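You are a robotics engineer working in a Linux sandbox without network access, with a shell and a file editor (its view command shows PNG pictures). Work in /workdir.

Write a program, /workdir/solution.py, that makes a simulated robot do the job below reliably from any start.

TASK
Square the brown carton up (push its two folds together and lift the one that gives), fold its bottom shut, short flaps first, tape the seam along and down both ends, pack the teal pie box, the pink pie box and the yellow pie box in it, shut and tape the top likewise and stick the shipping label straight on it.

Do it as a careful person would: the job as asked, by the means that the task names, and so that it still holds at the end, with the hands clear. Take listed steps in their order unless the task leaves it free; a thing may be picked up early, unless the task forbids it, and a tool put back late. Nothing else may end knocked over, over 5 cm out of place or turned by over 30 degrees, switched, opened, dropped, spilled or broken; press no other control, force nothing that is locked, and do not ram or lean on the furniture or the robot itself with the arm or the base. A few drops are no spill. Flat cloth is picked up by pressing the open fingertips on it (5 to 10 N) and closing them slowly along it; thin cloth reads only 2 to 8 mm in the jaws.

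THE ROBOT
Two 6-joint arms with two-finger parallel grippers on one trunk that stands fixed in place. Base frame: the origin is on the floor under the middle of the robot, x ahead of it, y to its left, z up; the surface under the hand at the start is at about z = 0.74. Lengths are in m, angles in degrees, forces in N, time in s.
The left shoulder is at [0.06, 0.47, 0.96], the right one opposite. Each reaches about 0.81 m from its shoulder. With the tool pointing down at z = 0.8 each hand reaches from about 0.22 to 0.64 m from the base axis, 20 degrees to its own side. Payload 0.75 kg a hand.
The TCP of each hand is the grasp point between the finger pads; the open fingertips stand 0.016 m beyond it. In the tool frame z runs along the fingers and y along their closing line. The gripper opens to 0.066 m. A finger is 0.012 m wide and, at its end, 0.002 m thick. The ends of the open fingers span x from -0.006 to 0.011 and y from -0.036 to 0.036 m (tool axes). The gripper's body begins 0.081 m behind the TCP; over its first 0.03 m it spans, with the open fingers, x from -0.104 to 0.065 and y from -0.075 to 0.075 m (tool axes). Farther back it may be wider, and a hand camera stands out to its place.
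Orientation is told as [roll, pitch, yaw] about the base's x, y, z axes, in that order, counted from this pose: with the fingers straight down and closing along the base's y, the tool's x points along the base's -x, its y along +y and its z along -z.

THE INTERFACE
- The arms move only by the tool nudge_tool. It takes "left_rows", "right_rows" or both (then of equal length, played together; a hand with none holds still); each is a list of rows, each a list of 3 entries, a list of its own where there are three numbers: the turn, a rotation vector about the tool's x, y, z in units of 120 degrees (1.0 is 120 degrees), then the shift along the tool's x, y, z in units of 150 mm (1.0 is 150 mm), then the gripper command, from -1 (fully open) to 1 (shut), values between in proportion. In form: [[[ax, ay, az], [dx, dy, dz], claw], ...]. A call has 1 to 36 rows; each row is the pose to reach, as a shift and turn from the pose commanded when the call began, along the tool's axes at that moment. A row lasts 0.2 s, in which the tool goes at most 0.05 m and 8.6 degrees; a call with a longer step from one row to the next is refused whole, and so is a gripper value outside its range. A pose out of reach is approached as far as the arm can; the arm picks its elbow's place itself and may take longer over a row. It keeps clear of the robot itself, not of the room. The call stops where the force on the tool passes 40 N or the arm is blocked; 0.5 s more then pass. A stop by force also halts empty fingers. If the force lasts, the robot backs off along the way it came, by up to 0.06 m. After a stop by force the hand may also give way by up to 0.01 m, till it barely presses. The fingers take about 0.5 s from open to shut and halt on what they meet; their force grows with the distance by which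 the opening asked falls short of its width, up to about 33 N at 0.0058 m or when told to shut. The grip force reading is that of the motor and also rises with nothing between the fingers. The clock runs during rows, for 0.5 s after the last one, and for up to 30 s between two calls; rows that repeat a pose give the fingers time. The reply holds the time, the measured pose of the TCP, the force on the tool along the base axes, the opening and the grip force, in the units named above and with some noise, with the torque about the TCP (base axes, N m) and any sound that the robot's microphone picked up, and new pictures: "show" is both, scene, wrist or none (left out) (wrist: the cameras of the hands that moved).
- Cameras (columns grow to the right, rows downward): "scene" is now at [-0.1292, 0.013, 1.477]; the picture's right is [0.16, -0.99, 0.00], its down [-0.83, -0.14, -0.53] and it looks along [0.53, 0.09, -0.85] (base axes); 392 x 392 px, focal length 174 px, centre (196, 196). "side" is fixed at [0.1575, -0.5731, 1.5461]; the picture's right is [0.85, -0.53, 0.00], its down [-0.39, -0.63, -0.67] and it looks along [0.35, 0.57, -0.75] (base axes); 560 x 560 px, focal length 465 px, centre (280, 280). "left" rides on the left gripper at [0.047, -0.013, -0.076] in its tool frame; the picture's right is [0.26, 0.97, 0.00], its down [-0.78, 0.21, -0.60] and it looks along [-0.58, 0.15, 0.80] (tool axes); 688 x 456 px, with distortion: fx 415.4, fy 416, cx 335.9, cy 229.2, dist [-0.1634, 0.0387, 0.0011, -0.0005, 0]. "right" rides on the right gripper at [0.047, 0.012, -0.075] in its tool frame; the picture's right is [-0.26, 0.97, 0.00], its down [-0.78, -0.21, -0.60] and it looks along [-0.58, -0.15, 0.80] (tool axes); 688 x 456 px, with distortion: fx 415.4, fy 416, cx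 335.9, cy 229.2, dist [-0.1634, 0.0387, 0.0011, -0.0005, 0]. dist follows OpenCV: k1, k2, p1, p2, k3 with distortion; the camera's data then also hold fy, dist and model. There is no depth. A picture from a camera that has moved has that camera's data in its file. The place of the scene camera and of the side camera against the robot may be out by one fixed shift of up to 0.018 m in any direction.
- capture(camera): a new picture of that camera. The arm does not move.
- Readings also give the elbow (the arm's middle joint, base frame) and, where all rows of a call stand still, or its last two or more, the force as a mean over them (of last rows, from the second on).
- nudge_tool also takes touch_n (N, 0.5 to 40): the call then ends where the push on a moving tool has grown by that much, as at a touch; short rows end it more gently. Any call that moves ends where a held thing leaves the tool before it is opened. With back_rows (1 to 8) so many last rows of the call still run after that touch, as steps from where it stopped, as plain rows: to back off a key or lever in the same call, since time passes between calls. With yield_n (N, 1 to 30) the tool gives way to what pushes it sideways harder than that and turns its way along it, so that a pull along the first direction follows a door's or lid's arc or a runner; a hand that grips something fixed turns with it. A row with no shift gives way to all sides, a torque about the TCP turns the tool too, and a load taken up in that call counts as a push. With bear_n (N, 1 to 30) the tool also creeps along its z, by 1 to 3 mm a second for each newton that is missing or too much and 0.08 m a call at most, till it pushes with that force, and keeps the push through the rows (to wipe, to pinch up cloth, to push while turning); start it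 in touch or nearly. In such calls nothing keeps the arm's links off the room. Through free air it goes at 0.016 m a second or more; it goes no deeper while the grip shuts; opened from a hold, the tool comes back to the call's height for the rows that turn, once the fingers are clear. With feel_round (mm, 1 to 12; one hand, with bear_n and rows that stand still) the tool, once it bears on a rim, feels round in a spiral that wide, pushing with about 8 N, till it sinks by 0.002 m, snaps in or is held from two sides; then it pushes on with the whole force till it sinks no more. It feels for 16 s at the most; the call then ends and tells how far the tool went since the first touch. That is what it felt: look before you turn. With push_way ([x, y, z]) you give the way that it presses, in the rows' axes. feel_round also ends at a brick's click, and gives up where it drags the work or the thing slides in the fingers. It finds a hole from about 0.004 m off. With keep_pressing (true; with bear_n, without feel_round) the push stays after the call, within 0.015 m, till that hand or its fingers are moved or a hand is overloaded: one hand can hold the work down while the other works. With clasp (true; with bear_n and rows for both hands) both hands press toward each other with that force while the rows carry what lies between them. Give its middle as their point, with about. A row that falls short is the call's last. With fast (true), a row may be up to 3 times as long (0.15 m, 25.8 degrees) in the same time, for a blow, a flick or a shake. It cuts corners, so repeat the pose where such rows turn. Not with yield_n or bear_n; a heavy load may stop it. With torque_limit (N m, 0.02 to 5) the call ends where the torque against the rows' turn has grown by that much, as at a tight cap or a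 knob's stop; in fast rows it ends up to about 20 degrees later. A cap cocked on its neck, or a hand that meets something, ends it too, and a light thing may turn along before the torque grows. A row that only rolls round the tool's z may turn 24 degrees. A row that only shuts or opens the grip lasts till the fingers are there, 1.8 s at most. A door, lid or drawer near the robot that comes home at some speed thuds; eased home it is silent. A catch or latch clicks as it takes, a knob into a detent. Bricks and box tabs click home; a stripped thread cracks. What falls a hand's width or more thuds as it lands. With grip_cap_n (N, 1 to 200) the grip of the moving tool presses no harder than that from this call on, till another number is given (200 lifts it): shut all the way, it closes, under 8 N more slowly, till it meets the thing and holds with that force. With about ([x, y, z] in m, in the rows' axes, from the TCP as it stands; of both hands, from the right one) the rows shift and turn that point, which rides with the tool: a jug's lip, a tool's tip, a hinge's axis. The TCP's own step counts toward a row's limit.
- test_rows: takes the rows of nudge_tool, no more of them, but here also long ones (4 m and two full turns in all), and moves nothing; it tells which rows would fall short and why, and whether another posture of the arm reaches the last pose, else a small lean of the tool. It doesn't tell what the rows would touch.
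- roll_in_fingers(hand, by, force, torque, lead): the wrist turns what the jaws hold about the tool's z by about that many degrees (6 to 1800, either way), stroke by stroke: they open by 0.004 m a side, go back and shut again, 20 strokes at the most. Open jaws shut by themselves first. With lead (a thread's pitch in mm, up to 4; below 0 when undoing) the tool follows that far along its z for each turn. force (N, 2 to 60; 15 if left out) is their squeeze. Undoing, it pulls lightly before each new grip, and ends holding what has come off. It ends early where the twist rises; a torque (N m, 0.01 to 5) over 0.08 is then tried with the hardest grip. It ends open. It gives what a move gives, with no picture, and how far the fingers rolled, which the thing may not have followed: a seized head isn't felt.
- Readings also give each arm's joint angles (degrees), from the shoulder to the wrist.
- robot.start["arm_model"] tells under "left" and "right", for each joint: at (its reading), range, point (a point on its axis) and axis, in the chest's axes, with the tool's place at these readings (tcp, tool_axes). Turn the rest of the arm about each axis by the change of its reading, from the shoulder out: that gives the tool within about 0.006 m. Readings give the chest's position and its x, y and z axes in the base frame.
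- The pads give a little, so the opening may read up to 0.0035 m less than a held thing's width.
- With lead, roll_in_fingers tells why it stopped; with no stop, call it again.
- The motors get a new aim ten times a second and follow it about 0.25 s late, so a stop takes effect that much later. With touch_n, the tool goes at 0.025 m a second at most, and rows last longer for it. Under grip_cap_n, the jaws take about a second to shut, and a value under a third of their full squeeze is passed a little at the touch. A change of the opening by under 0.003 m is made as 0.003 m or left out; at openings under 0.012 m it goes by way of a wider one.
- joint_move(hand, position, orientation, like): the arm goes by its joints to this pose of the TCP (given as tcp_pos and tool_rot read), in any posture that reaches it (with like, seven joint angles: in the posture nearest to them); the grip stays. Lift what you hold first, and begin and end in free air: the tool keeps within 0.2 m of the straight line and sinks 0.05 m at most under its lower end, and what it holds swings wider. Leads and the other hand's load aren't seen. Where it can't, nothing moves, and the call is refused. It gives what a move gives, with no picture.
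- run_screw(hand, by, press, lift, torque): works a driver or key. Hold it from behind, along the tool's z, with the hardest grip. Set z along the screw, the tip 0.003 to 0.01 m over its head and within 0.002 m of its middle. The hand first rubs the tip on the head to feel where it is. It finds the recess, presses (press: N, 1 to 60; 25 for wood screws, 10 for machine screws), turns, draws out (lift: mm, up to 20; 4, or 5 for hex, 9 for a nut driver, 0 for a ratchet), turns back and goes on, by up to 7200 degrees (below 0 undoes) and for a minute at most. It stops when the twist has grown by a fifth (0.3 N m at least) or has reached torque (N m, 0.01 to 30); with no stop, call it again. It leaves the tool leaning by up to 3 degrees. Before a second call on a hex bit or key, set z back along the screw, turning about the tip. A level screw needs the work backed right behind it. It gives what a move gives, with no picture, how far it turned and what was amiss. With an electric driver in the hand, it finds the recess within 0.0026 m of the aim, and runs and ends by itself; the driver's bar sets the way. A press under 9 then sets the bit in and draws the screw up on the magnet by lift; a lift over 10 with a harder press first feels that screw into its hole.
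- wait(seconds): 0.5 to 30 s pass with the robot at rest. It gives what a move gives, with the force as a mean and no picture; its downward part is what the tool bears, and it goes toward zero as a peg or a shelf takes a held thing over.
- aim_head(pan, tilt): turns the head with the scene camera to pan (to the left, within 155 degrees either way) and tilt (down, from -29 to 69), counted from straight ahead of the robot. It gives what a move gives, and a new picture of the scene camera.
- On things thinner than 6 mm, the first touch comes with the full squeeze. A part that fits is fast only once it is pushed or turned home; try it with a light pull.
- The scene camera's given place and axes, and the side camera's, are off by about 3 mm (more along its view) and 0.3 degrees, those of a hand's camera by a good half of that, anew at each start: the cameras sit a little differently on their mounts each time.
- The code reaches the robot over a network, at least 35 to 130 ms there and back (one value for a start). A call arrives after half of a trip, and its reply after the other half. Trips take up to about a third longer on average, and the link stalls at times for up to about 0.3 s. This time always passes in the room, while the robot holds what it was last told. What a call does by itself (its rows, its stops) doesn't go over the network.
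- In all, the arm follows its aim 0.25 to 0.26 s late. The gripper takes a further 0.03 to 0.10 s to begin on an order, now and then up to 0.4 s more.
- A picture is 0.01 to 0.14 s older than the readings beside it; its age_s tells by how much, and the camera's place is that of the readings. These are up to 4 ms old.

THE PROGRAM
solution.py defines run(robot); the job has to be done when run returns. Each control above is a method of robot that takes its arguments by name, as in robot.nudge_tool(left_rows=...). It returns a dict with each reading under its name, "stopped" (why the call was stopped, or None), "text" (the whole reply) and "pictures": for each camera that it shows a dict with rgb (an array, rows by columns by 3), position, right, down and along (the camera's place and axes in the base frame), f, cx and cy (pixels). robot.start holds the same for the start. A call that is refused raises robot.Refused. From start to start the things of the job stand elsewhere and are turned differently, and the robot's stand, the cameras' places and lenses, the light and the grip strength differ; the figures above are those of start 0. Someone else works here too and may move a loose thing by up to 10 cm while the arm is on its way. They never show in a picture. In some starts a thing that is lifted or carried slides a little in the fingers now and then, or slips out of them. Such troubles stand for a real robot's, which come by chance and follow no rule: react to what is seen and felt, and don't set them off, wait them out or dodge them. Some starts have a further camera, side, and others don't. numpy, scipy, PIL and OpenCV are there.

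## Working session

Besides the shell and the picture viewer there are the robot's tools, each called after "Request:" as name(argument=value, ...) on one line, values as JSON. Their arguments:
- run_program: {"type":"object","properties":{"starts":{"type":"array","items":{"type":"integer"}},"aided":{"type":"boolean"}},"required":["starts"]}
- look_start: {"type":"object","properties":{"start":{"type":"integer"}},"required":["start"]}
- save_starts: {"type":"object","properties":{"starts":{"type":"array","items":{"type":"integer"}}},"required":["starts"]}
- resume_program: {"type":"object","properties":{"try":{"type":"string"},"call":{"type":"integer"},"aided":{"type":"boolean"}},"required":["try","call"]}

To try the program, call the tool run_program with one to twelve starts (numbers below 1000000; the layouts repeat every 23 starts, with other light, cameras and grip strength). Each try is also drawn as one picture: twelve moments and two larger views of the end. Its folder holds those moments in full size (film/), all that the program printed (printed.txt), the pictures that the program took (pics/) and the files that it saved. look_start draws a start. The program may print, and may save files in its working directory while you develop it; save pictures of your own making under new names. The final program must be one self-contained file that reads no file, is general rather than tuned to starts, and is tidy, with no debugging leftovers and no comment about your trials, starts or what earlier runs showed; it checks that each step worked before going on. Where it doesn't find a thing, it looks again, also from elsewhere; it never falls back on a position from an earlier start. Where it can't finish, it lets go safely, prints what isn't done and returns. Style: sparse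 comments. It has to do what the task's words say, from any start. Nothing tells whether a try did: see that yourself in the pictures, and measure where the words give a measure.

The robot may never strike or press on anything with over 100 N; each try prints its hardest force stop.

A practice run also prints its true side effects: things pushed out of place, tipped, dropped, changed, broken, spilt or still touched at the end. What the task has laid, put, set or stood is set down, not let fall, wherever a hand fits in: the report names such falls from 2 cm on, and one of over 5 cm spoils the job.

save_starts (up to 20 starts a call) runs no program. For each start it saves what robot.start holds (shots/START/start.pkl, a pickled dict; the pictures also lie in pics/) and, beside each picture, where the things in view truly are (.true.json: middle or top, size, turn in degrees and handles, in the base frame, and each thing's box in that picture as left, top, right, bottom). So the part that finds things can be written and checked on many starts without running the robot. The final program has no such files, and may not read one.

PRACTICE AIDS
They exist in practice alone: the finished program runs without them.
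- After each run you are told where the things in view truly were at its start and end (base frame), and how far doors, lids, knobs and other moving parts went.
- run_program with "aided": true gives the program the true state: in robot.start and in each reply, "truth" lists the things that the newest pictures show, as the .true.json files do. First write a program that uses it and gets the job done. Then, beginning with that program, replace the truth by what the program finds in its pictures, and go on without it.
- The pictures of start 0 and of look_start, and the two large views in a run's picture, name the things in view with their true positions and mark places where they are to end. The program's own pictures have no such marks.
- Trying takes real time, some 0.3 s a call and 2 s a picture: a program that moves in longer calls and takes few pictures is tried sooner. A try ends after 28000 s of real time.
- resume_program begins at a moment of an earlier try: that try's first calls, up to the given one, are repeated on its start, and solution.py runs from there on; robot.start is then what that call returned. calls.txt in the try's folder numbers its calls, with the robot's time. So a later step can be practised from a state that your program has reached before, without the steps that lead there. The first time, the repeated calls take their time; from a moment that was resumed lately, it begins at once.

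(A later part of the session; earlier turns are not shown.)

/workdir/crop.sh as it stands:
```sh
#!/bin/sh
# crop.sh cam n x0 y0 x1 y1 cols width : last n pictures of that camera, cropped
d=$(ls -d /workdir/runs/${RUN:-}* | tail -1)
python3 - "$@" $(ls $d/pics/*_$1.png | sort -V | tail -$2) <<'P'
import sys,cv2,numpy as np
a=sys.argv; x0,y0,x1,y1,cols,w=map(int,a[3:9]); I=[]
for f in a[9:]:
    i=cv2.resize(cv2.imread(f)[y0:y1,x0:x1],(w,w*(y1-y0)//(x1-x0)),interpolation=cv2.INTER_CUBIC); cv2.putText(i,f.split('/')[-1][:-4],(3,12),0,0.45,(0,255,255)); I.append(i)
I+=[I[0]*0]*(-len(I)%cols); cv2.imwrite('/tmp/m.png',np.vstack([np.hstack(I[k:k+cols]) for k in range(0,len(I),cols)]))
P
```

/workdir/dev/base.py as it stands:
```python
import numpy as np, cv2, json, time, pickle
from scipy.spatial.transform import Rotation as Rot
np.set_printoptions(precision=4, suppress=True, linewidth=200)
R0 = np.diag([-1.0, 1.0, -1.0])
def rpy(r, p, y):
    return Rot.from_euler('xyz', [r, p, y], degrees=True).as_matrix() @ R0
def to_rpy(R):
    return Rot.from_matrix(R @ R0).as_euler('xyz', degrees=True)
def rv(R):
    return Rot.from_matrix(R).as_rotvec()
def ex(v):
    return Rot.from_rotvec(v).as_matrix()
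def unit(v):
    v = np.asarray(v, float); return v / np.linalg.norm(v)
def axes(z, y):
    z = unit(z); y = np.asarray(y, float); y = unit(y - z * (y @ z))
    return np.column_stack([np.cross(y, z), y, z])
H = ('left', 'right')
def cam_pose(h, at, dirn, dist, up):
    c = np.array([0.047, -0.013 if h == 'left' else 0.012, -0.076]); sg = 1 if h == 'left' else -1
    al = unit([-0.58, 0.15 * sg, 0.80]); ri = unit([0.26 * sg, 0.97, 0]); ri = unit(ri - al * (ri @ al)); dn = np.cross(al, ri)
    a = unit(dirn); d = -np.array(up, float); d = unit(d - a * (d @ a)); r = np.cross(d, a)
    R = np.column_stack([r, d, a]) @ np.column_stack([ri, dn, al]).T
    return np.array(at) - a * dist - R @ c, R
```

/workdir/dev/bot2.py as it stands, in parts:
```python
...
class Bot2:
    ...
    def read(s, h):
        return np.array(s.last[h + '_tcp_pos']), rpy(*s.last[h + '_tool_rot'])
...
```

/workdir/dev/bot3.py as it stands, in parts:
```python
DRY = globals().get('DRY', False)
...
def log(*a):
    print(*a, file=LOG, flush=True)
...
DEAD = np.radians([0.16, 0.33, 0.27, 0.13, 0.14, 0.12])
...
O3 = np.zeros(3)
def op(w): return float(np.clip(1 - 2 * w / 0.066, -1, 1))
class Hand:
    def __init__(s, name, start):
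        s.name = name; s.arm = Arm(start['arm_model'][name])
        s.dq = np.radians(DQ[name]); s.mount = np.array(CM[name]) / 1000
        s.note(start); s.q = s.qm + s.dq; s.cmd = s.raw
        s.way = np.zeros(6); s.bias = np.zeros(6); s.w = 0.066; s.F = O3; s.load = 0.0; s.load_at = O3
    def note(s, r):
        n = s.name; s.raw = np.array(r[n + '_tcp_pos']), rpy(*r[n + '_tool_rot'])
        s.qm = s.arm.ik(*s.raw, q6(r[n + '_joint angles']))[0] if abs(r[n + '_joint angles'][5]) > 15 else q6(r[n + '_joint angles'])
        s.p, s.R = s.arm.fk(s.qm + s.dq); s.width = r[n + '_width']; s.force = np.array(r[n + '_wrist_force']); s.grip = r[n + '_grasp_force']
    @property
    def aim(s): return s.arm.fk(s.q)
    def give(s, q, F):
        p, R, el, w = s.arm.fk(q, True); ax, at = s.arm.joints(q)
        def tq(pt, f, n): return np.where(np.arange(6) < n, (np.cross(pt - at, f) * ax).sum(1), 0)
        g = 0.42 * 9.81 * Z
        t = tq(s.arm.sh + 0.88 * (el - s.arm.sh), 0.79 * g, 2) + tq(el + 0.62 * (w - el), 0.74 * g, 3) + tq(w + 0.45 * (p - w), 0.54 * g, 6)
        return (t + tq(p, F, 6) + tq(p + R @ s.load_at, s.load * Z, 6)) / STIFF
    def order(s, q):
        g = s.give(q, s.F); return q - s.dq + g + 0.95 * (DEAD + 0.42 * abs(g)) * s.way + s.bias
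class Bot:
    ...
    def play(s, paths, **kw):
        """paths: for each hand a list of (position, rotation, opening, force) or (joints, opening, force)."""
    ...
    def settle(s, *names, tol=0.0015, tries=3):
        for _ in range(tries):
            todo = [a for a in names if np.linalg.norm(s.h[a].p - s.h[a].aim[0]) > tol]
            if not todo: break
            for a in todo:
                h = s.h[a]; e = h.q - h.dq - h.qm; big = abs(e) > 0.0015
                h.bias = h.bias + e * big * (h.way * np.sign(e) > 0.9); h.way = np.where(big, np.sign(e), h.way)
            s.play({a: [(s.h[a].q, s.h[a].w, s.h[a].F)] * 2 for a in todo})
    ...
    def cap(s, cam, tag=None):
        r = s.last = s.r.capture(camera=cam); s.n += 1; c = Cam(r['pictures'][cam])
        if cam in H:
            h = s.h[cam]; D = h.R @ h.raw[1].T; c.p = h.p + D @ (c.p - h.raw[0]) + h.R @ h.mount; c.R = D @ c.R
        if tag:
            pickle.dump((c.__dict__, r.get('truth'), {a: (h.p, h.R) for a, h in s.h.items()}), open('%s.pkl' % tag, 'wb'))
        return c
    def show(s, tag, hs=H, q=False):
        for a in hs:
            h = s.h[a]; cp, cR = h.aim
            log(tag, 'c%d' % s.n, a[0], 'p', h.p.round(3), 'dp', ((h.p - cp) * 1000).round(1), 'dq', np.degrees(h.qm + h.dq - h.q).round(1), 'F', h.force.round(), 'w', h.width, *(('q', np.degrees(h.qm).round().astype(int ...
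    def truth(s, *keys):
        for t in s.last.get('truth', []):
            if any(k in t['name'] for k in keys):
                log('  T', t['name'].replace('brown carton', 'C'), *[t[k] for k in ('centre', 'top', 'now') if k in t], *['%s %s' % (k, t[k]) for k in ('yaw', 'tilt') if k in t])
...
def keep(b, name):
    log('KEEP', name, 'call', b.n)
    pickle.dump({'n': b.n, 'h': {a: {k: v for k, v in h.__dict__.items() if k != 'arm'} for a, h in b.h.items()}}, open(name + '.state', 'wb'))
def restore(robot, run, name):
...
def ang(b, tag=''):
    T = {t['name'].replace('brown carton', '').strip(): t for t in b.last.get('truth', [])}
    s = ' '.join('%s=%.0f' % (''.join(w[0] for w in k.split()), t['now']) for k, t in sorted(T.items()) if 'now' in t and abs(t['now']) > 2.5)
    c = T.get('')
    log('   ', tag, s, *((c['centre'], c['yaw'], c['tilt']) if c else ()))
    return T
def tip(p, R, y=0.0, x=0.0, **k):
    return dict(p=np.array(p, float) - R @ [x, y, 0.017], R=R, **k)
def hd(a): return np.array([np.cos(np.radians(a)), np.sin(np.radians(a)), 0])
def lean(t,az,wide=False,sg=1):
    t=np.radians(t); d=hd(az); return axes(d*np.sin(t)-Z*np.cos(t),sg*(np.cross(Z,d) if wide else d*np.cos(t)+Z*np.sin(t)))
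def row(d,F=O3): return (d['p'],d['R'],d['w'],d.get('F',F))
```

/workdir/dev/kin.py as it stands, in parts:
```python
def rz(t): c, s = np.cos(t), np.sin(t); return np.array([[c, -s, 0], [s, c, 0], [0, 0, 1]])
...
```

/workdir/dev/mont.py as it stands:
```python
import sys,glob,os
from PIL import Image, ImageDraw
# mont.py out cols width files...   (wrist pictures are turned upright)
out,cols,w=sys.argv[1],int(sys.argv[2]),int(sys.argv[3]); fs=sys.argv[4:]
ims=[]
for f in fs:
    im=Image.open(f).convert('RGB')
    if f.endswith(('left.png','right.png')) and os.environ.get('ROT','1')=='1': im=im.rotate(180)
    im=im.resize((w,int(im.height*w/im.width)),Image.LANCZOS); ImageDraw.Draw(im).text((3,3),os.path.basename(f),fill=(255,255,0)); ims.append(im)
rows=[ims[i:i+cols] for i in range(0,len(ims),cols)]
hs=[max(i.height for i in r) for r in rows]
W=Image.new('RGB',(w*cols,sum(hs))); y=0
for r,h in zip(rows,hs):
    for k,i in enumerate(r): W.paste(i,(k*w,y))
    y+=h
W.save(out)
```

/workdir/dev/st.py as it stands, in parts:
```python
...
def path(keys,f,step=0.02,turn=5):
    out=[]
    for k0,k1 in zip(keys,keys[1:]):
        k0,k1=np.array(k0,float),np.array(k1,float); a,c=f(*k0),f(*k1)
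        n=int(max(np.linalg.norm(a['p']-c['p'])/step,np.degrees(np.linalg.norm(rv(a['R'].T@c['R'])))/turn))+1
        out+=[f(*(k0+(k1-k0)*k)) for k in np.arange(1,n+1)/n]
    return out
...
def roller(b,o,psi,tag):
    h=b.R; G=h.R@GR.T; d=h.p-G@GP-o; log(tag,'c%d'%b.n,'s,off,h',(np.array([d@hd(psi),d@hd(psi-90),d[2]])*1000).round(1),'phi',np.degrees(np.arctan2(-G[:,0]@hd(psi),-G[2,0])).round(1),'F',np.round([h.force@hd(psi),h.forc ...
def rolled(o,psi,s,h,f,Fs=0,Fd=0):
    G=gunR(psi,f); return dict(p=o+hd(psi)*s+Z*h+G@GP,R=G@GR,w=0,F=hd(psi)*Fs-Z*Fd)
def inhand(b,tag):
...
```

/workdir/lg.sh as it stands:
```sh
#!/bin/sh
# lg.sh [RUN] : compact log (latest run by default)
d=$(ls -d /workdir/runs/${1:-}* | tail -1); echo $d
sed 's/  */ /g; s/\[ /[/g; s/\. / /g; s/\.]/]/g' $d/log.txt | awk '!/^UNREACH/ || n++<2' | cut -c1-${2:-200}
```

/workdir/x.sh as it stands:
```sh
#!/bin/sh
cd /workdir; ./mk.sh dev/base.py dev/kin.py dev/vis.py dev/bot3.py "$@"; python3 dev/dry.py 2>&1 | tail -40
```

```bash
cd /workdir; ./lg.sh
```

```text
/workdir/runs/043_start22
0 c188 GP [-192.9 34.5 -3.7] pitch 33.9 wchk 16.2 tilt 64 w 0.0217
wait c190 GP [-192.9 34.5 -3.7] pitch 33.9 wchk 16.2 tilt 64 w 0.0217
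wait c192 GP [-192.9 34.5 -3.7] pitch 33.9 wchk 16.2 tilt 64 w 0.0217
slow c194 GP [-192.7 34.4 -4.2] pitch 33.9 wchk 16.1 tilt 64 w 0.0217
moved c196 GP [-192.4 34.8 -3.4] pitch 34.0 wchk 16.8 tilt 64 w 0.0217
turn 15 c198 GP [-193 34.5 -3.3] pitch 33.9 wchk 16.8 tilt 80 w 0.0217
turn 15 c200 GP [-193 34.4 -3.5] pitch 33.7 wchk 17.0 tilt 95 w 0.0217
turn 15 c202 GP [-192.6 33.8 -3.2] pitch 33.5 wchk 18.4 tilt 109 w 0.0217
turn -15 c204 GP [-192.9 34.6 -3.2] pitch 33.5 wchk 16.5 tilt 94 w 0.0217
turn -15 c206 GP [-193.1 34.8 -3.4] pitch 33.9 wchk 17.0 tilt 79 w 0.0217
turn -15 c208 GP [-193.2 34.4 -3.3] pitch 33.6 wchk 17.5 tilt 64 w 0.0217
turn -15 c210 GP [-193.3 34.4 -4 ] pitch 33.8 wchk 17.3 tilt 49 w 0.0217
UNREACH right [0.528 -0.367 1.138] [10 -9 56] -0.128 [7 41 11 17 128 -39]
UNREACH right [0.528 -0.367 1.138] [10 -7 56] -0.26 [7 41 11 16 129 -40]
```

```bash
cd /workdir
cat > dev/e30.py <<'E'
GR,GP=rpy(0,-33.9,0)@rz(np.pi),np.array([-0.193,0.0345,-0.0035])
def run(robot):
    b = restore(robot,40,'G'); o,psi=np.array([0.3845,-0.1277,0.9168]),147.7; K=lambda *a: rolled(o,psi,*a); inhand(b,'0'); b.R.load_at=GR.T@([-0.12,0.04,0]-GP); P=-20
    def go(*keys,step=0.008): b.play({'right':[row(d) for d in path(keys,K,step,3)]})
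    def see(t): roller(b,o,psi,t); inhand(b,t); b.show(t,['right'],q=True)
    b.go(right=K(-0.15,-0.03,P)); b.go(right=K(-0.135,-0.055,P)); b.settle('right'); roller(b,o,psi,'a')
    go((-0.135,-0.055,P,0,0),(-0.1204,-0.055,P,0,0),(-0.1204,-0.055,P,3,0)); see('wall'); keep(b,'W')
    go((-0.1204,-0.055,P,3,0),(-0.1204,0.0034,P,3,0)); see('up')
    go(*[(-0.1084-0.012*np.cos(t),0.0034+0.012*np.sin(t),P+t*15,3*np.cos(t),5*np.sin(t)) for t in np.linspace(0,np.pi/2,5)],(-0.07,0.0154,15,0,5)); see('top')
    go((-0.07,0.0154,15,0,5),(0,0.0154,20,0,5)); see('top2'); keep(b,'T'); b.cap('scene')
E
./x.sh dev/st.py dev/e30.py;  grep -E "^(wall|up|top).*q \[" /tmp/dry/log.txt | sed 's/dp.*w//'
```

```text
wall c190 r p [ 0.571 -0.242  1.031]  0.0661 q [  8  22  83  63  59 -63]
up c191 r p [ 0.571 -0.242  1.09 ]  0.0661 q [  8  20  75  58  64 -53]
top c192 r p [ 0.431 -0.153  1.128]  0.0661 q [ 36  -7 103  21  29 -39]
top2 c193 r p [ 0.358 -0.107  1.125]  0.0661 q [ 53 -11 108 -17  26   0]
```

Request:
resume_program(try="040_start22", call=187, aided=true)

```text
start 22: the program ran to its end; ended at 242 s after 15 calls; force stops 0; side effects: order carton back bottom is still touched; order carton front bottom is still touched; order gun is still touched; picture: runs/044_start22/film.png
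truly, at the start (base frame, m): brown carton middle [0.465, -0.065, 0.742], turned -90.0 degrees; pie box middle [0.43, 0.125, 0.762], turned 0.0 degrees; brown carton inside top [0.42, -0.065, 0.818], turned -90.0 degrees; pie box middle [0.43, 0.205, 0.762], turned 0.0 degrees; pie box middle [0.43, 0.285, 0.762], turned 0.0 degrees; shipping label middle [0.62, 0.16, 0.815], turned -90.0 degrees; order tray middle [0.43, 0.205, 0.745], turned -90.0 degrees; brown carton left bottom flap middle [0.38, -0.035, 0.748], turned to 0.0 degrees (shut 90.0, open 0.0); brown carton front bottom flap middle [0.376, -0.065, 0.742], turned to 0.0 degrees (shut 90.0, open 0.0); brown carton back bottom flap middle [0.376, -0.215, 0.751], turned to 0.0 degrees (shut 90.0, open 0.0); brown carton left wall middle [0.465, -0.035, 0.748], turned to 2.0 degrees (shut 90.0, open 0.0); brown carton right bottom flap middle [0.38, -0.245, 0.744], turned to -0.0 degrees (shut 90.0, open 0.0); brown carton back wall middle [0.465, -0.215, 0.751], turned to 178.0 degrees (shut 90.0, open 0.0); brown carton right wall middle [0.465, -0.245, 0.744], turned to 2.0 degrees (shut 90.0, open 0.0); label feeder middle [0.646, 0.16, 0.777], turned -90.0 degrees; brown carton left top flap middle [0.55, -0.035, 0.748], turned to 0.0 degrees (shut 90.0, open 0.0)
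truly, at the end (base frame, m): brown carton middle [0.341, -0.191, 0.866], turned -32.0 degrees; brown carton inside top [0.382, -0.126, 0.911], turned -32.0 degrees; pie box middle [0.43, 0.205, 0.762], turned 0.0 degrees; pie box middle [0.43, 0.285, 0.762], turned 0.0 degrees; shipping label middle [0.62, 0.16, 0.815], turned -90.0 degrees; brown carton left bottom flap middle [0.326, -0.092, 0.913], turned to 90.0 degrees (shut 90.0, open 0.0); brown carton back bottom flap middle [0.408, -0.097, 0.917], turned to 90.3 degrees (shut 90.0, open 0.0); brown carton front bottom flap middle [0.361, -0.159, 0.917], turned to 90.3 degrees (shut 90.0, open 0.0); red tape gun middle [0.39, -0.133, 1.081], turned -39.0 degrees; brown carton left wall middle [0.294, -0.071, 0.866], turned to 87.4 degrees (shut 90.0, open 0.0); brown carton back wall middle [0.429, -0.064, 0.866], turned to 92.6 degrees (shut 90.0, open 0.0); brown carton right bottom flap middle [0.444, -0.163, 0.913], turned to 90.0 degrees (shut 90.0, open 0.0); brown carton left top flap middle [0.295, -0.071, 0.781], turned to 0.0 degrees (shut 90.0, open 0.0); brown carton right wall middle [0.475, -0.185, 0.866], turned to 87.4 degrees (shut 90.0, open 0.0); brown carton front top flap middle [0.341, -0.191, 0.778], turned to 0.5 degrees (shut 90.0, open 0.0); brown carton right top flap middle [0.475, -0.185, 0.782], turned to -0.0 degrees (shut 90.0, open 0.0)
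truly, parts that move: brown carton left bottom flap turns from 90 (shut) to 0 (open) degrees: 0 at the start, 0 to 90 on the way, 90 at the end; brown carton front bottom flap turns from 90 (shut) to 0 (open) degrees: 0 at the start, 0 to 90.3 on the way, 90.3 at the end; brown carton back bottom flap turns from 90 (shut) to 0 (open) degrees: 0 at the start, 0 to 90.3 on the way, 90.3 at the end; brown carton left wall turns from 90 (shut) to 0 (open) degrees: 2 at the start, 2 to 87.4 on the way, 87.4 at the end; brown carton right bottom flap turns from 90 (shut) to 0 (open) degrees: -0 at the start, -0 to 90 on the way, 90 at the end; brown carton back wall turns from 90 (shut) to 0 (open) degrees: 178 at the start, 92.6 to 178 on the way, 92.6 at the end; brown carton right wall turns from 90 (shut) to 0 (open) degrees: 2 at the start, 2 to 87.4 on the way, 87.4 at the end; brown carton left top flap turns from 90 (shut) to 0 (open) degrees: 0 at the start, 0 to 0 on the way, 0 at the end
```

```bash
cd /workdir; ./lg.sh | sed 's/dq.*F/F/'; ./crop.sh side 4 110 170 460 430 4 420
```

```text
/workdir/runs/044_start22
0 c188 GP [-192.9 34.5 -3.7] pitch 33.9 wchk 16.2 tilt 64 w 0.0217
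a c193 s,off,h [-136.7 -1.8 -57 ] phi -19.8 F [-11 9 -5] L [0 -3 31]
wall c194 s,off,h [-119.6 3.4 -55.4] phi -18.3 F [-13 8 -4] L [-1 -2 32]
wall c195 GP [-192.9 33.9 -3.1] pitch 33.4 wchk 17.9 tilt 91 w 0.0217
wall c195 r p [0.568 -0.236 1.034] dp [-3.7 5.6 2.5] F [16 -0 -4] w 0.0217 q [8 22 83 64 58 -66]
KEEP W call 195
up c196 s,off,h [-114.5 0.6 5.8] phi -18.5 F [-4 2 -7] L [0 -3 31]
up c197 GP [-192.6 33.8 -3.4] pitch 33.5 wchk 18.0 tilt 90 w 0.0217
up c197 r p [0.564 -0.233 1.095] dp [-7.1 8.5 4.9] F [5 -1 -7] w 0.0217 q [9 20 75 58 64 -54]
TEXT ['heard: rip']
top c198 s,off,h [-101.7 -12.5 6.1] phi 19.0 F [-8 7 2] L [0 -3 31]
top c199 GP [-190.5 32.3 -3 ] pitch 31.9 wchk 21.0 tilt 86 w 0.0223
top c199 r p [0.444 -0.168 1.116] dp [12.5 -14.3 -11.2] F [10 1 2] w 0.0223 q [34 -6 104 20 29 -43]
TEXT ['heard: rip, rip']
top2 c200 s,off,h [-12.6 -2.2 11.3] phi 22.3 F [-2 7 3] L [0 -3 30]
top2 c201 GP [-192.3 31.3 -3.5] pitch 31.9 wchk 19.8 tilt 87 w 0.0217
top2 c201 r p [0.362 -0.109 1.12 ] dp [4.5 -2.2 -5.6] F [6 5 3] w 0.0217 q [53 -10 108 -18 26 -1]
KEEP T call 201
```

View /tmp/m.png

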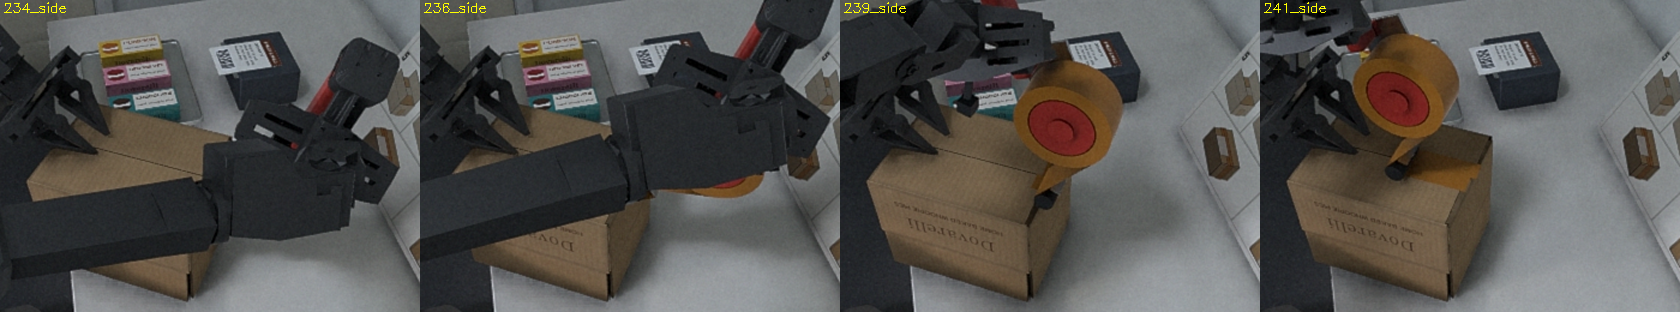

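```bash
cd /workdir; ./crop.sh side 2 220 250 340 400 2 600
```

```text
(no output)
```

View /tmp/m.png

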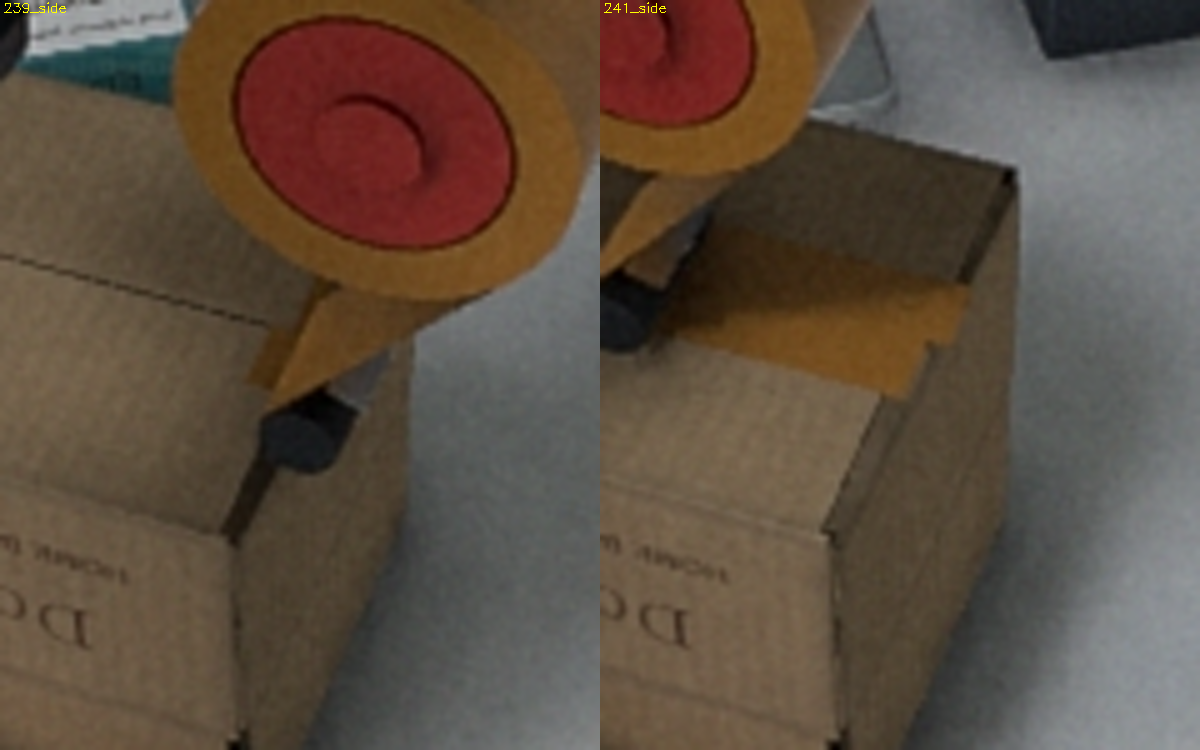

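```bash
cd /workdir
cat >> dev/st.py <<'E'
def steady(o,psi,s=0.02,off=0.058,lam=45,up=0,F=0,flip=-1,w=0.05):
    return tip(o+hd(psi)*s+hd(psi-90)*off+Z*(0.007+up),lean(lam,psi+90,True,flip),w=w,F=-Z*F)
E
cat > dev/e33.py <<'E'
GR,GP=rpy(0,-32,0)@rz(np.pi),np.array([-0.1925,0.033,-0.0035])
def run(robot):
    global GR,GP
    b = restore(robot,44,'T'); o,psi=np.array([0.3845,-0.1277,0.9168]),147.7; K=lambda *a: rolled(o,psi,*a); GR,GP=inhand(b,'0')
    def go(*keys,step=0.008): b.play({'right':[row(d) for d in path(keys,K,step,3)]})
    def see(t): roller(b,o,psi,t); inhand(b,t); ang(b); b.show(t,['right'],q=True)
    b.go(left=dict(F=O3)); b.go(left=dict(by=Z*0.025)); b.cap('side'); ang(b)
    b.go(left=steady(o,psi,up=0.03)); b.go(left=steady(o,psi)); b.go(left=steady(o,psi,F=10),hold=1); b.show('steady',['left'],q=True); keep(b,'S')
    go((0,0.0154,20,0,5),(0,0.0154,20,3,5),(0.1,0.0154,45,3,5)); see('end')
    go((0.1,0.0154,45,3,5),*[(0.1084+0.012*np.sin(t),0.0034+0.012*np.cos(t),48+t*6,3*np.cos(t)-5*np.sin(t),5*np.cos(t)+3*np.sin(t)) for t in np.linspace(0,np.pi/2,5)]); see('corner')
    go((0.1204,0.0034,57.5,-5,3),(0.1204,-0.055,57.5,-5,3)); see('wall'); keep(b,'F'); b.cap('scene'); b.cap('left')
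E
./x.sh dev/st.py dev/e33.py;  grep -E "^(steady|end|corner|wall).*q \[" /tmp/dry/log.txt | sed 's/dp.*w//'
```

```text
run c204 b.go(left=steady(o,psi,up=0.03 | llim -1411 lstraight 140
run c205 b.go(left=steady(o,psi,up=0.03 | llim -1488
run c206 b.go(left=steady(o,psi,up=0.03 | llim -1488
steady c207 l p [ 0.405 -0.058  0.936]  0.0661 q [  45   58   30   44   81 -262]
end c208 r p [ 0.207 -0.011  1.092]  0.0661 q [ 91   2 106 -74  54  49]
corner c209 r p [0.163 0.017 1.052]  0.0661 q [ 99  13 103 -82  65  52]
wall c210 r p [0.162 0.017 0.993]  0.0661 q [ 99  18 107 -87  64  63]
```

```bash
cd /workdir; sed -i 's/def steady(o,psi,s=0.02,off=0.058,lam=45,up=0,F=0,flip=-1/def steady(o,psi,s=0.02,off=0.058,lam=55,up=0,F=0,flip=1/' dev/st.py; ./x.sh dev/st.py dev/e33.py;  grep -E "^(steady).*q \[" /tmp/dry/log.txt | sed 's/dp.*w//'
```

```text
run c204 b.go(left=steady(o,psi,up=0.03 | lstraight 234 arms 12
steady c207 l p [ 0.406 -0.056  0.934]  0.0661 q [ 42  57  39  56  77 -90]
```

Request:
resume_program(try="044_start22", call=201, aided=true)

```text
start 22: the program ran to its end; ended at 263 s after 15 calls; force stops 0; side effects: order carton back bottom is still touched; order gun is still touched; picture: runs/045_start22/film.png
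truly, at the start (base frame, m): brown carton middle [0.465, -0.065, 0.742], turned -90.0 degrees; pie box middle [0.43, 0.125, 0.762], turned 0.0 degrees; brown carton inside top [0.42, -0.065, 0.818], turned -90.0 degrees; pie box middle [0.43, 0.205, 0.762], turned 0.0 degrees; pie box middle [0.43, 0.285, 0.762], turned 0.0 degrees; shipping label middle [0.62, 0.16, 0.815], turned -90.0 degrees; order tray middle [0.43, 0.205, 0.745], turned -90.0 degrees; brown carton left bottom flap middle [0.38, -0.035, 0.748], turned to 0.0 degrees (shut 90.0, open 0.0); brown carton front bottom flap middle [0.376, -0.065, 0.742], turned to 0.0 degrees (shut 90.0, open 0.0); brown carton back bottom flap middle [0.376, -0.215, 0.751], turned to 0.0 degrees (shut 90.0, open 0.0); brown carton left wall middle [0.465, -0.035, 0.748], turned to 2.0 degrees (shut 90.0, open 0.0); brown carton right bottom flap middle [0.38, -0.245, 0.744], turned to -0.0 degrees (shut 90.0, open 0.0); brown carton back wall middle [0.465, -0.215, 0.751], turned to 178.0 degrees (shut 90.0, open 0.0); brown carton right wall middle [0.465, -0.245, 0.744], turned to 2.0 degrees (shut 90.0, open 0.0); label feeder middle [0.646, 0.16, 0.777], turned -90.0 degrees; brown carton left top flap middle [0.55, -0.035, 0.748], turned to 0.0 degrees (shut 90.0, open 0.0)
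truly, at the end (base frame, m): brown carton middle [0.341, -0.191, 0.866], turned -32.0 degrees; pie box middle [0.43, 0.125, 0.762], turned 0.0 degrees; brown carton inside top [0.382, -0.126, 0.911], turned -32.0 degrees; pie box middle [0.43, 0.205, 0.762], turned 0.0 degrees; pie box middle [0.43, 0.285, 0.762], turned 0.0 degrees; shipping label middle [0.62, 0.16, 0.815], turned -90.0 degrees; brown carton back bottom flap middle [0.408, -0.097, 0.917], turned to 90.3 degrees (shut 90.0, open 0.0); brown carton back wall middle [0.429, -0.064, 0.866], turned to 92.6 degrees (shut 90.0, open 0.0); brown carton left bottom flap middle [0.326, -0.092, 0.913], turned to 90.0 degrees (shut 90.0, open 0.0); red tape gun middle [0.251, -0.028, 0.999], turned -35.0 degrees; brown carton front bottom flap middle [0.362, -0.158, 0.917], turned to 90.3 degrees (shut 90.0, open 0.0); brown carton right bottom flap middle [0.444, -0.163, 0.913], turned to 90.0 degrees (shut 90.0, open 0.0); brown carton left wall middle [0.295, -0.07, 0.866], turned to 87.4 degrees (shut 90.0, open 0.0); brown carton right wall middle [0.475, -0.185, 0.866], turned to 87.4 degrees (shut 90.0, open 0.0); brown carton left top flap middle [0.295, -0.07, 0.781], turned to 0.0 degrees (shut 90.0, open 0.0); brown carton front top flap middle [0.341, -0.19, 0.778], turned to 0.5 degrees (shut 90.0, open 0.0)
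truly, parts that move: brown carton left bottom flap turns from 90 (shut) to 0 (open) degrees: 0 at the start, 0 to 90 on the way, 90 at the end; brown carton front bottom flap turns from 90 (shut) to 0 (open) degrees: 0 at the start, 0 to 90.3 on the way, 90.3 at the end; brown carton back bottom flap turns from 90 (shut) to 0 (open) degrees: 0 at the start, 0 to 90.3 on the way, 90.3 at the end; brown carton left wall turns from 90 (shut) to 0 (open) degrees: 2 at the start, 2 to 87.4 on the way, 87.4 at the end; brown carton right bottom flap turns from 90 (shut) to 0 (open) degrees: -0 at the start, -0 to 90 on the way, 90 at the end; brown carton back wall turns from 90 (shut) to 0 (open) degrees: 178 at the start, 92.6 to 178 on the way, 92.6 at the end; brown carton right wall turns from 90 (shut) to 0 (open) degrees: 2 at the start, 2 to 87.4 on the way, 87.4 at the end; brown carton left top flap turns from 90 (shut) to 0 (open) degrees: 0 at the start, 0 to 0 on the way, 0 at the end
```

```bash
cd /workdir; ./lg.sh | sed 's/dq.*F/F/'; d=$(ls -d runs/* | tail -1); python3 dev/mont.py /tmp/m.png 3 500 $(ls $d/pics/*.png | sort -V| tail -6)
```

```text
/workdir/runs/045_start22
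0 c202 GP [-192.3 31.3 -3.5] pitch 31.9 wchk 19.8 tilt 87 w 0.0217
 bbf=90 bw=93 fbf=90 lbf=90 lw=87 rbf=90 rw=87 [0.341, -0.191, 0.866] -32.0 90
TEXT ['heard: rip']
STOP stopped in row 17 (left hand): the arm was blocked; the commanded pose is now the measured one
steady c208 l p [0.396 -0.065 0.936] dp [-10.2 -8.5 2.7] F [9 -8 23] w 0.0496 q [43 56 39 56 77 -90]
KEEP S call 208
TEXT ['heard: rip, rip, rip, rip']
end c209 s,off,h [72.2 0.7 11.1] phi 50.7 F [-5 -5 -1] L [8 -8 22]
end c210 GP [-194.4 29 -2.6] pitch 35.0 wchk 20.6 tilt 90 w 0.022
 bbf=90 bw=93 fbf=90 lbf=90 lw=87 rbf=90 rw=87 [0.341, -0.191, 0.866] -32.0 90
end c210 r p [0.217 -0.016 1.074] dp [11.4 -5.2 -16.7] F [2 -7 -1] w 0.022 q [89 2 109 -78 52 48]
TEXT ['heard: rip']
corner c211 s,off,h [57.3 -6.3 10.2] phi 63.8 F [-5 -6 -1] L [8 -7 23]
corner c212 GP [-194.9 29.6 -1.6] pitch 34.6 wchk 19.9 tilt 91 w 0.022
 bbf=90 bw=93 fbf=90 lbf=90 lw=87 rbf=90 rw=87 [0.341, -0.191, 0.866] -32.0 90
corner c212 r p [0.209 -0.003 1.04 ] dp [46.8 -20.2 -10.3] F [1 -7 -1] w 0.022 q [94 13 106 -86 66 51]
TEXT ['heard: rip, rip']
wall c213 s,off,h [49.6 2.7 -22.8] phi 70.4 F [1 2 9] L [8 -8 23]
wall c214 GP [-189.5 21.3 -0.7] pitch 32.1 wchk 36.6 tilt 80 w 0.0255
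 bbf=90 bw=93 fbf=90 lbf=90 lw=87 rbf=90 rw=87 [0.341, -0.191, 0.866] -32.0 90
wall c214 r p [0.206 0.001 0.988] dp [43.8 -16.1 -3.7] F [0 2 9] w 0.0255 q [94 19 111 -92 65 55]
KEEP F call 214
```

View /tmp/m.png

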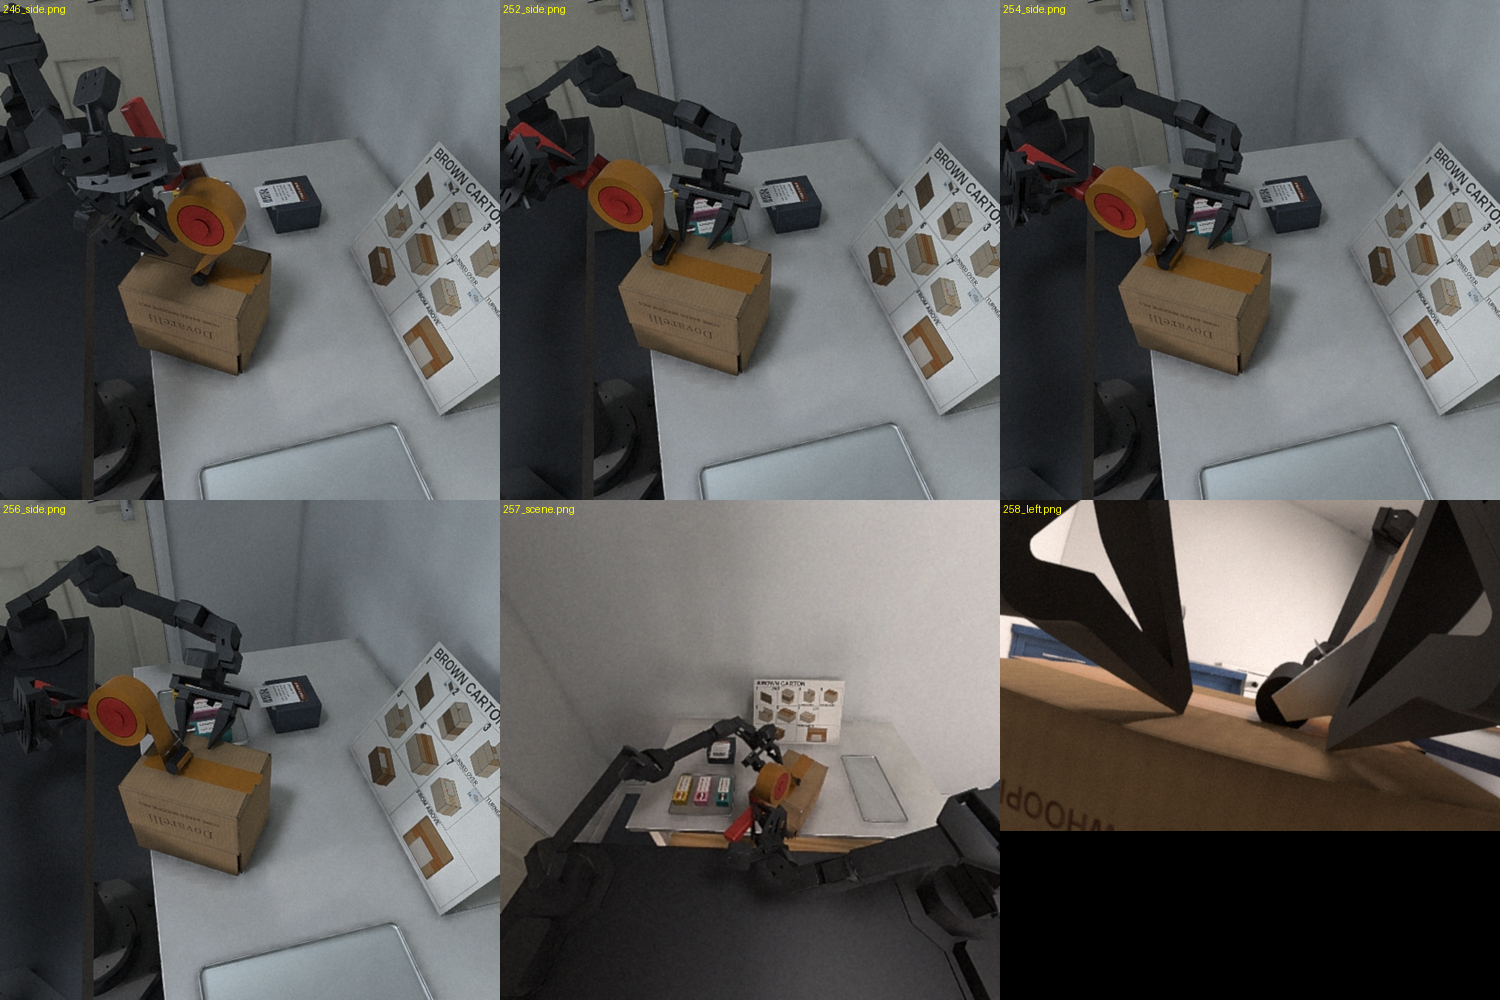

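```bash
cd /workdir
python3 - <<'E'
s=open('/workdir/dev/bot3.py').read()
s=s.replace("class Hand:\n","class Hand:\n    at = O3\n").replace("tq(p, F, 6) +","tq(p + R @ s.at, F, 6) +")
s=s.replace("    def order(s, q):","""    def excess(s):
        \"\"\"The force beyond the planned one that explains how far the joints trail.\"\"\"
        A = np.column_stack([s.give(s.q, e) - s.give(s.q, O3) for e in np.eye(3)]); W = 1 / DEAD
        return np.linalg.lstsq(A * W[:, None], (s.q - s.qm - s.dq) * W, rcond=None)[0]
    def order(s, q):""")
open('/workdir/dev/bot3.py','w').write(s)
E
cat >> dev/st.py <<'E'
def track(t):
    """Roller centre (s, h), normal and tangent at arc length t from the middle of the seam."""
    sg=1 if t>=0 else -1; e=abs(t)-0.1084; a=np.clip(e/0.012,0,np.pi/2); n=np.array([sg*np.sin(a),np.cos(a)])
    return np.array([sg*min(abs(t),0.1084),0.0034-max(0,e-0.006*np.pi)])+0.012*n,n,np.array([n[1],-n[0]])
TS=np.arange(-0.22,0.22,0.001); TP=np.array([track(t)[0] for t in TS])
def where(b,o,psi):
    h=b.R; d=h.p-h.R@GR.T@GP-o; v=np.array([d@hd(psi),d[2]]); t=TS[np.argmin(np.linalg.norm(TP-v,axis=1))]
    return t,(v-track(t)[0])@track(t)[1],d@hd(psi-90)
def roll(b,o,psi,t0,t1,phi,Fn,Ft=4,step=0.025,each=None):
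    h=b.R; h.at=GR.T@-GP; V=lambda v: hd(psi)*v[0]+Z*v[1]; Fl=0; t=t0
    def K(t,Ft,Fl):
        c,n,g=track(t); d=rolled(o,psi,*c,phi(t)); d['F']=-V(n)*Fn(t)+V(g)*Ft+hd(psi-90)*Fl; return row(d)
    for _ in range(30):
        tn=min(t+(step if abs(abs(t+0.005)-0.115)>0.03 else step/2),t1)
        b.play({'right':[K(x,Ft,Fl) for x in np.linspace(t,tn,5)[1:]]}); t=tn
        m,gap,off=where(b,o,psi); e=h.excess(); c,n,g=track(t)
        log('roll c%d t %.0f m %.0f gap %.1f off %.1f Ft %.1f Fl %.1f ex n,t,l'%(b.n,t*1e3,m*1e3,gap*1e3,off*1e3,Ft,Fl),np.round([-e@V(n),e@V(g),e@hd(psi-90)],1),'rip' if 'rip' in b.last['text'].split('heard:')[-1][:30] and 'heard' in b.last['text'] else '',h.width)
        Ft=np.clip(Ft+0.7*e@V(g),0,12); Fl=np.clip(Fl+0.5*e@hd(psi-90),-3,3)
        if each: each(t)
        if t>=t1 and (m>t1-0.006 or DRY): break
    return Ft
E
cat > dev/e34.py <<'E'
GR,GP=rpy(0,-32,0)@rz(np.pi),np.array([-0.1925,0.033,-0.0035])
def run(robot):
    global GR,GP
    b = restore(robot,45,'S'); o,psi=np.array([0.3845,-0.1277,0.9168]),147.7; GR,GP=inhand(b,'0'); GP[1]=0.034; GP[0]=-0.193
    def see(t): roller(b,o,psi,t); inhand(b,t); ang(b); b.show(t,['right'],q=True)
    b.R.at=GR.T@-GP; b.go(right=rolled(o,psi,0,0.0154,20,3,4))
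    phi=lambda t: np.interp(t,[0,0.1,0.125],[20,50,60])
    Ft=roll(b,o,psi,0,0.095,phi,lambda t:4); see('end'); keep(b,'E')
    roll(b,o,psi,0.095,0.185,phi,lambda t:4,Ft); see('wall'); b.cap('scene'); keep(b,'F')
    for f in (50,42,34):
        b.go(right=rolled(o,psi,*track(0.185)[0],f,-4,3),turn=2,hold=1); see('cut%d'%f)
    b.go(right=rolled(o,psi,0.17,-0.03,34),step=0.01); b.go(right=rolled(o,psi,0.17,0.05,34),step=0.01); see('away'); b.cap('scene')
E
./x.sh dev/st.py dev/e34.py
```

```text
(no output)
```

Request:
resume_program(try="045_start22", call=208, aided=true)

```text
start 22: the program ran to its end; ended at 278 s after 26 calls; force stops 0; side effects: order carton back bottom is still touched; order gun is still touched; picture: runs/046_start22/film.png
truly, at the start (base frame, m): brown carton middle [0.465, -0.065, 0.742], turned -90.0 degrees; pie box middle [0.43, 0.125, 0.762], turned 0.0 degrees; brown carton inside top [0.42, -0.065, 0.818], turned -90.0 degrees; pie box middle [0.43, 0.205, 0.762], turned 0.0 degrees; pie box middle [0.43, 0.285, 0.762], turned 0.0 degrees; shipping label middle [0.62, 0.16, 0.815], turned -90.0 degrees; order tray middle [0.43, 0.205, 0.745], turned -90.0 degrees; brown carton left bottom flap middle [0.38, -0.035, 0.748], turned to 0.0 degrees (shut 90.0, open 0.0); brown carton front bottom flap middle [0.376, -0.065, 0.742], turned to 0.0 degrees (shut 90.0, open 0.0); brown carton back bottom flap middle [0.376, -0.215, 0.751], turned to 0.0 degrees (shut 90.0, open 0.0); brown carton left wall middle [0.465, -0.035, 0.748], turned to 2.0 degrees (shut 90.0, open 0.0); brown carton right bottom flap middle [0.38, -0.245, 0.744], turned to -0.0 degrees (shut 90.0, open 0.0); brown carton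 back wall middle [0.465, -0.215, 0.751], turned to 178.0 degrees (shut 90.0, open 0.0); brown carton right wall middle [0.465, -0.245, 0.744], turned to 2.0 degrees (shut 90.0, open 0.0); label feeder middle [0.646, 0.16, 0.777], turned -90.0 degrees; brown carton left top flap middle [0.55, -0.035, 0.748], turned to 0.0 degrees (shut 90.0, open 0.0)
truly, at the end (base frame, m): brown carton middle [0.341, -0.191, 0.866], turned -32.0 degrees; pie box middle [0.43, 0.125, 0.762], turned 0.0 degrees; brown carton inside top [0.382, -0.126, 0.911], turned -32.0 degrees; pie box middle [0.43, 0.205, 0.762], turned 0.0 degrees; pie box middle [0.43, 0.285, 0.762], turned 0.0 degrees; shipping label middle [0.62, 0.16, 0.815], turned -90.0 degrees; brown carton back bottom flap middle [0.408, -0.097, 0.917], turned to 90.3 degrees (shut 90.0, open 0.0); brown carton back wall middle [0.429, -0.064, 0.866], turned to 92.6 degrees (shut 90.0, open 0.0); brown carton left bottom flap middle [0.326, -0.092, 0.913], turned to 90.0 degrees (shut 90.0, open 0.0); red tape gun middle [0.228, -0.044, 1.107], turned -69.0 degrees; brown carton front bottom flap middle [0.362, -0.159, 0.917], turned to 90.3 degrees (shut 90.0, open 0.0); brown carton right bottom flap middle [0.444, -0.163, 0.913], turned to 90.0 degrees (shut 90.0, open 0.0); brown carton left wall middle [0.295, -0.07, 0.866], turned to 87.4 degrees (shut 90.0, open 0.0); brown carton right wall middle [0.475, -0.185, 0.866], turned to 87.4 degrees (shut 90.0, open 0.0); brown carton left top flap middle [0.295, -0.071, 0.782], turned to 0.0 degrees (shut 90.0, open 0.0); brown carton front top flap middle [0.341, -0.191, 0.778], turned to 0.6 degrees (shut 90.0, open 0.0)
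truly, parts that move: brown carton left bottom flap turns from 90 (shut) to 0 (open) degrees: 0 at the start, 0 to 90 on the way, 90 at the end; brown carton front bottom flap turns from 90 (shut) to 0 (open) degrees: 0 at the start, 0 to 90.3 on the way, 90.3 at the end; brown carton back bottom flap turns from 90 (shut) to 0 (open) degrees: 0 at the start, 0 to 90.3 on the way, 90.3 at the end; brown carton left wall turns from 90 (shut) to 0 (open) degrees: 2 at the start, 2 to 87.4 on the way, 87.4 at the end; brown carton right bottom flap turns from 90 (shut) to 0 (open) degrees: -0 at the start, -0 to 90 on the way, 90 at the end; brown carton back wall turns from 90 (shut) to 0 (open) degrees: 178 at the start, 92.6 to 178 on the way, 92.6 at the end; brown carton right wall turns from 90 (shut) to 0 (open) degrees: 2 at the start, 2 to 87.4 on the way, 87.4 at the end; brown carton left top flap turns from 90 (shut) to 0 (open) degrees: 0 at the start, 0 to 0 on the way, 0 at the end
```

```bash
cd /workdir; ./lg.sh | sed 's/dq.*F/F/' | grep -v "bbf=90 bw=93 fbf=90 lbf=90 lw=87 rbf=90 rw=87 \[0.341, -0.191" | grep -v "r p \["; d=$(ls -d runs/* | tail -1); python3 dev/mont.py /tmp/m.png 4 450 $(ls $d/pics/*.png | sort -V| tail -8)
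```

```text
/workdir/runs/046_start22
0 c209 GP [-193.7 29.9 -3.9] pitch 38.7 wchk 24.5 tilt 96 w 0.0226
TEXT ['heard: rip']
TEXT ['heard: rip']
roll c211 t 25 m 17 gap -4.8 off 3.2 Ft 4.0 Fl 0.0 ex n,t,l [-1 1.9 -5.1] rip 0.022
roll c212 t 50 m 48 gap -6.3 off 1.9 Ft 5.4 Fl -2.6 ex n,t,l [1 0.5 -3.8] 0.022
TEXT ['heard: rip']
roll c213 t 75 m 73 gap -7.3 off -0.2 Ft 5.7 Fl -3.0 ex n,t,l [1.5 -0.3 -3.7] rip 0.022
TEXT ['heard: rip']
roll c214 t 95 m 90 gap -8.7 off -2.5 Ft 5.5 Fl -3.0 ex n,t,l [1.2 -0.5 -3.6] rip 0.022
end c214 s,off,h [90 -2.5 6.7] phi 51.2 F [-5 -5 2] L [8 -8 22]
end c215 GP [-195.2 29.4 -2.5] pitch 36.4 wchk 21.7 tilt 89 w 0.022
KEEP E call 215
TEXT ['heard: rip']
roll c216 t 108 m 106 gap -9.6 off 2.4 Ft 5.2 Fl 0.0 ex n,t,l [-0.5 -0.5 -5.7] rip 0.022
TEXT ['heard: rip']
roll c217 t 120 m 77 gap -10.7 off -7.9 Ft 4.9 Fl -2.9 ex n,t,l [-5.7 1.6 -5.1] rip 0.022
roll c218 t 132 m 65 gap -13.8 off -8.8 Ft 6.0 Fl -3.0 ex n,t,l [-7.9 0.2 -4.2] 0.0223
roll c219 t 145 m 62 gap -21.0 off -8.9 Ft 6.1 Fl -3.0 ex n,t,l [-8 2.5 -2.7] 0.0229
roll c220 t 170 m 56 gap -46.7 off -12.1 Ft 7.9 Fl -3.0 ex n,t,l [-8.8 3.2 -2.5] 0.0258
roll c221 t 185 m 54 gap -63.2 off -13.9 Ft 10.1 Fl -3.0 ex n,t,l [-8.8 3.6 -2.3] 0.0278
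roll c222 t 185 m 183 gap -66.0 off -14.4 Ft 12.0 Fl -3.0 ex n,t,l [-9 2.6 -2.8] 0.0284
wall c222 s,off,h [54.4 -14.4 -52.6] phi 70.1 F [2 3 9] L [8 -8 23]
wall c223 GP [-187.3 15.7 0.4] pitch 27.1 wchk 46.8 tilt 68 w 0.0284
 bbf=90 fbf=90 lbf=90 lw=87 rbf=90 rw=87 [0.341, -0.191, 0.866] -32.0 90
KEEP F call 224
cut50 c225 s,off,h [39.4 -4.6 -45.2] phi 58.1 F [6 7 -2] L [9 -8 22]
cut50 c226 GP [-187.6 15.3 -0.1] pitch 24.5 wchk 46.4 tilt 69 w 0.0281
 bbf=90 fbf=90 lbf=90 lw=87 rbf=90 rw=87 [0.341, -0.191, 0.866] -32.0 90
cut42 c227 s,off,h [36.2 -3 -40.9] phi 51.3 F [5 6 1] L [8 -7 22]
cut42 c228 GP [-188.4 16.1 -0.5] pitch 24.3 wchk 45.6 tilt 68 w 0.0281
TEXT ['heard: snap']
cut34 c229 s,off,h [29.9 -2 -36.6] phi 44.9 F [4 6 3] L [8 -8 21]
cut34 c230 GP [-187.9 16 -0.4] pitch 24.5 wchk 46.3 tilt 67 w 0.0281
away c232 s,off,h [133.9 6.1 46.4] phi 36.7 F [2 2 -9] L [8 -7 22]
away c233 GP [-199.8 31.8 -3.4] pitch 18.0 wchk 14.1 tilt 74 w 0.0217
```

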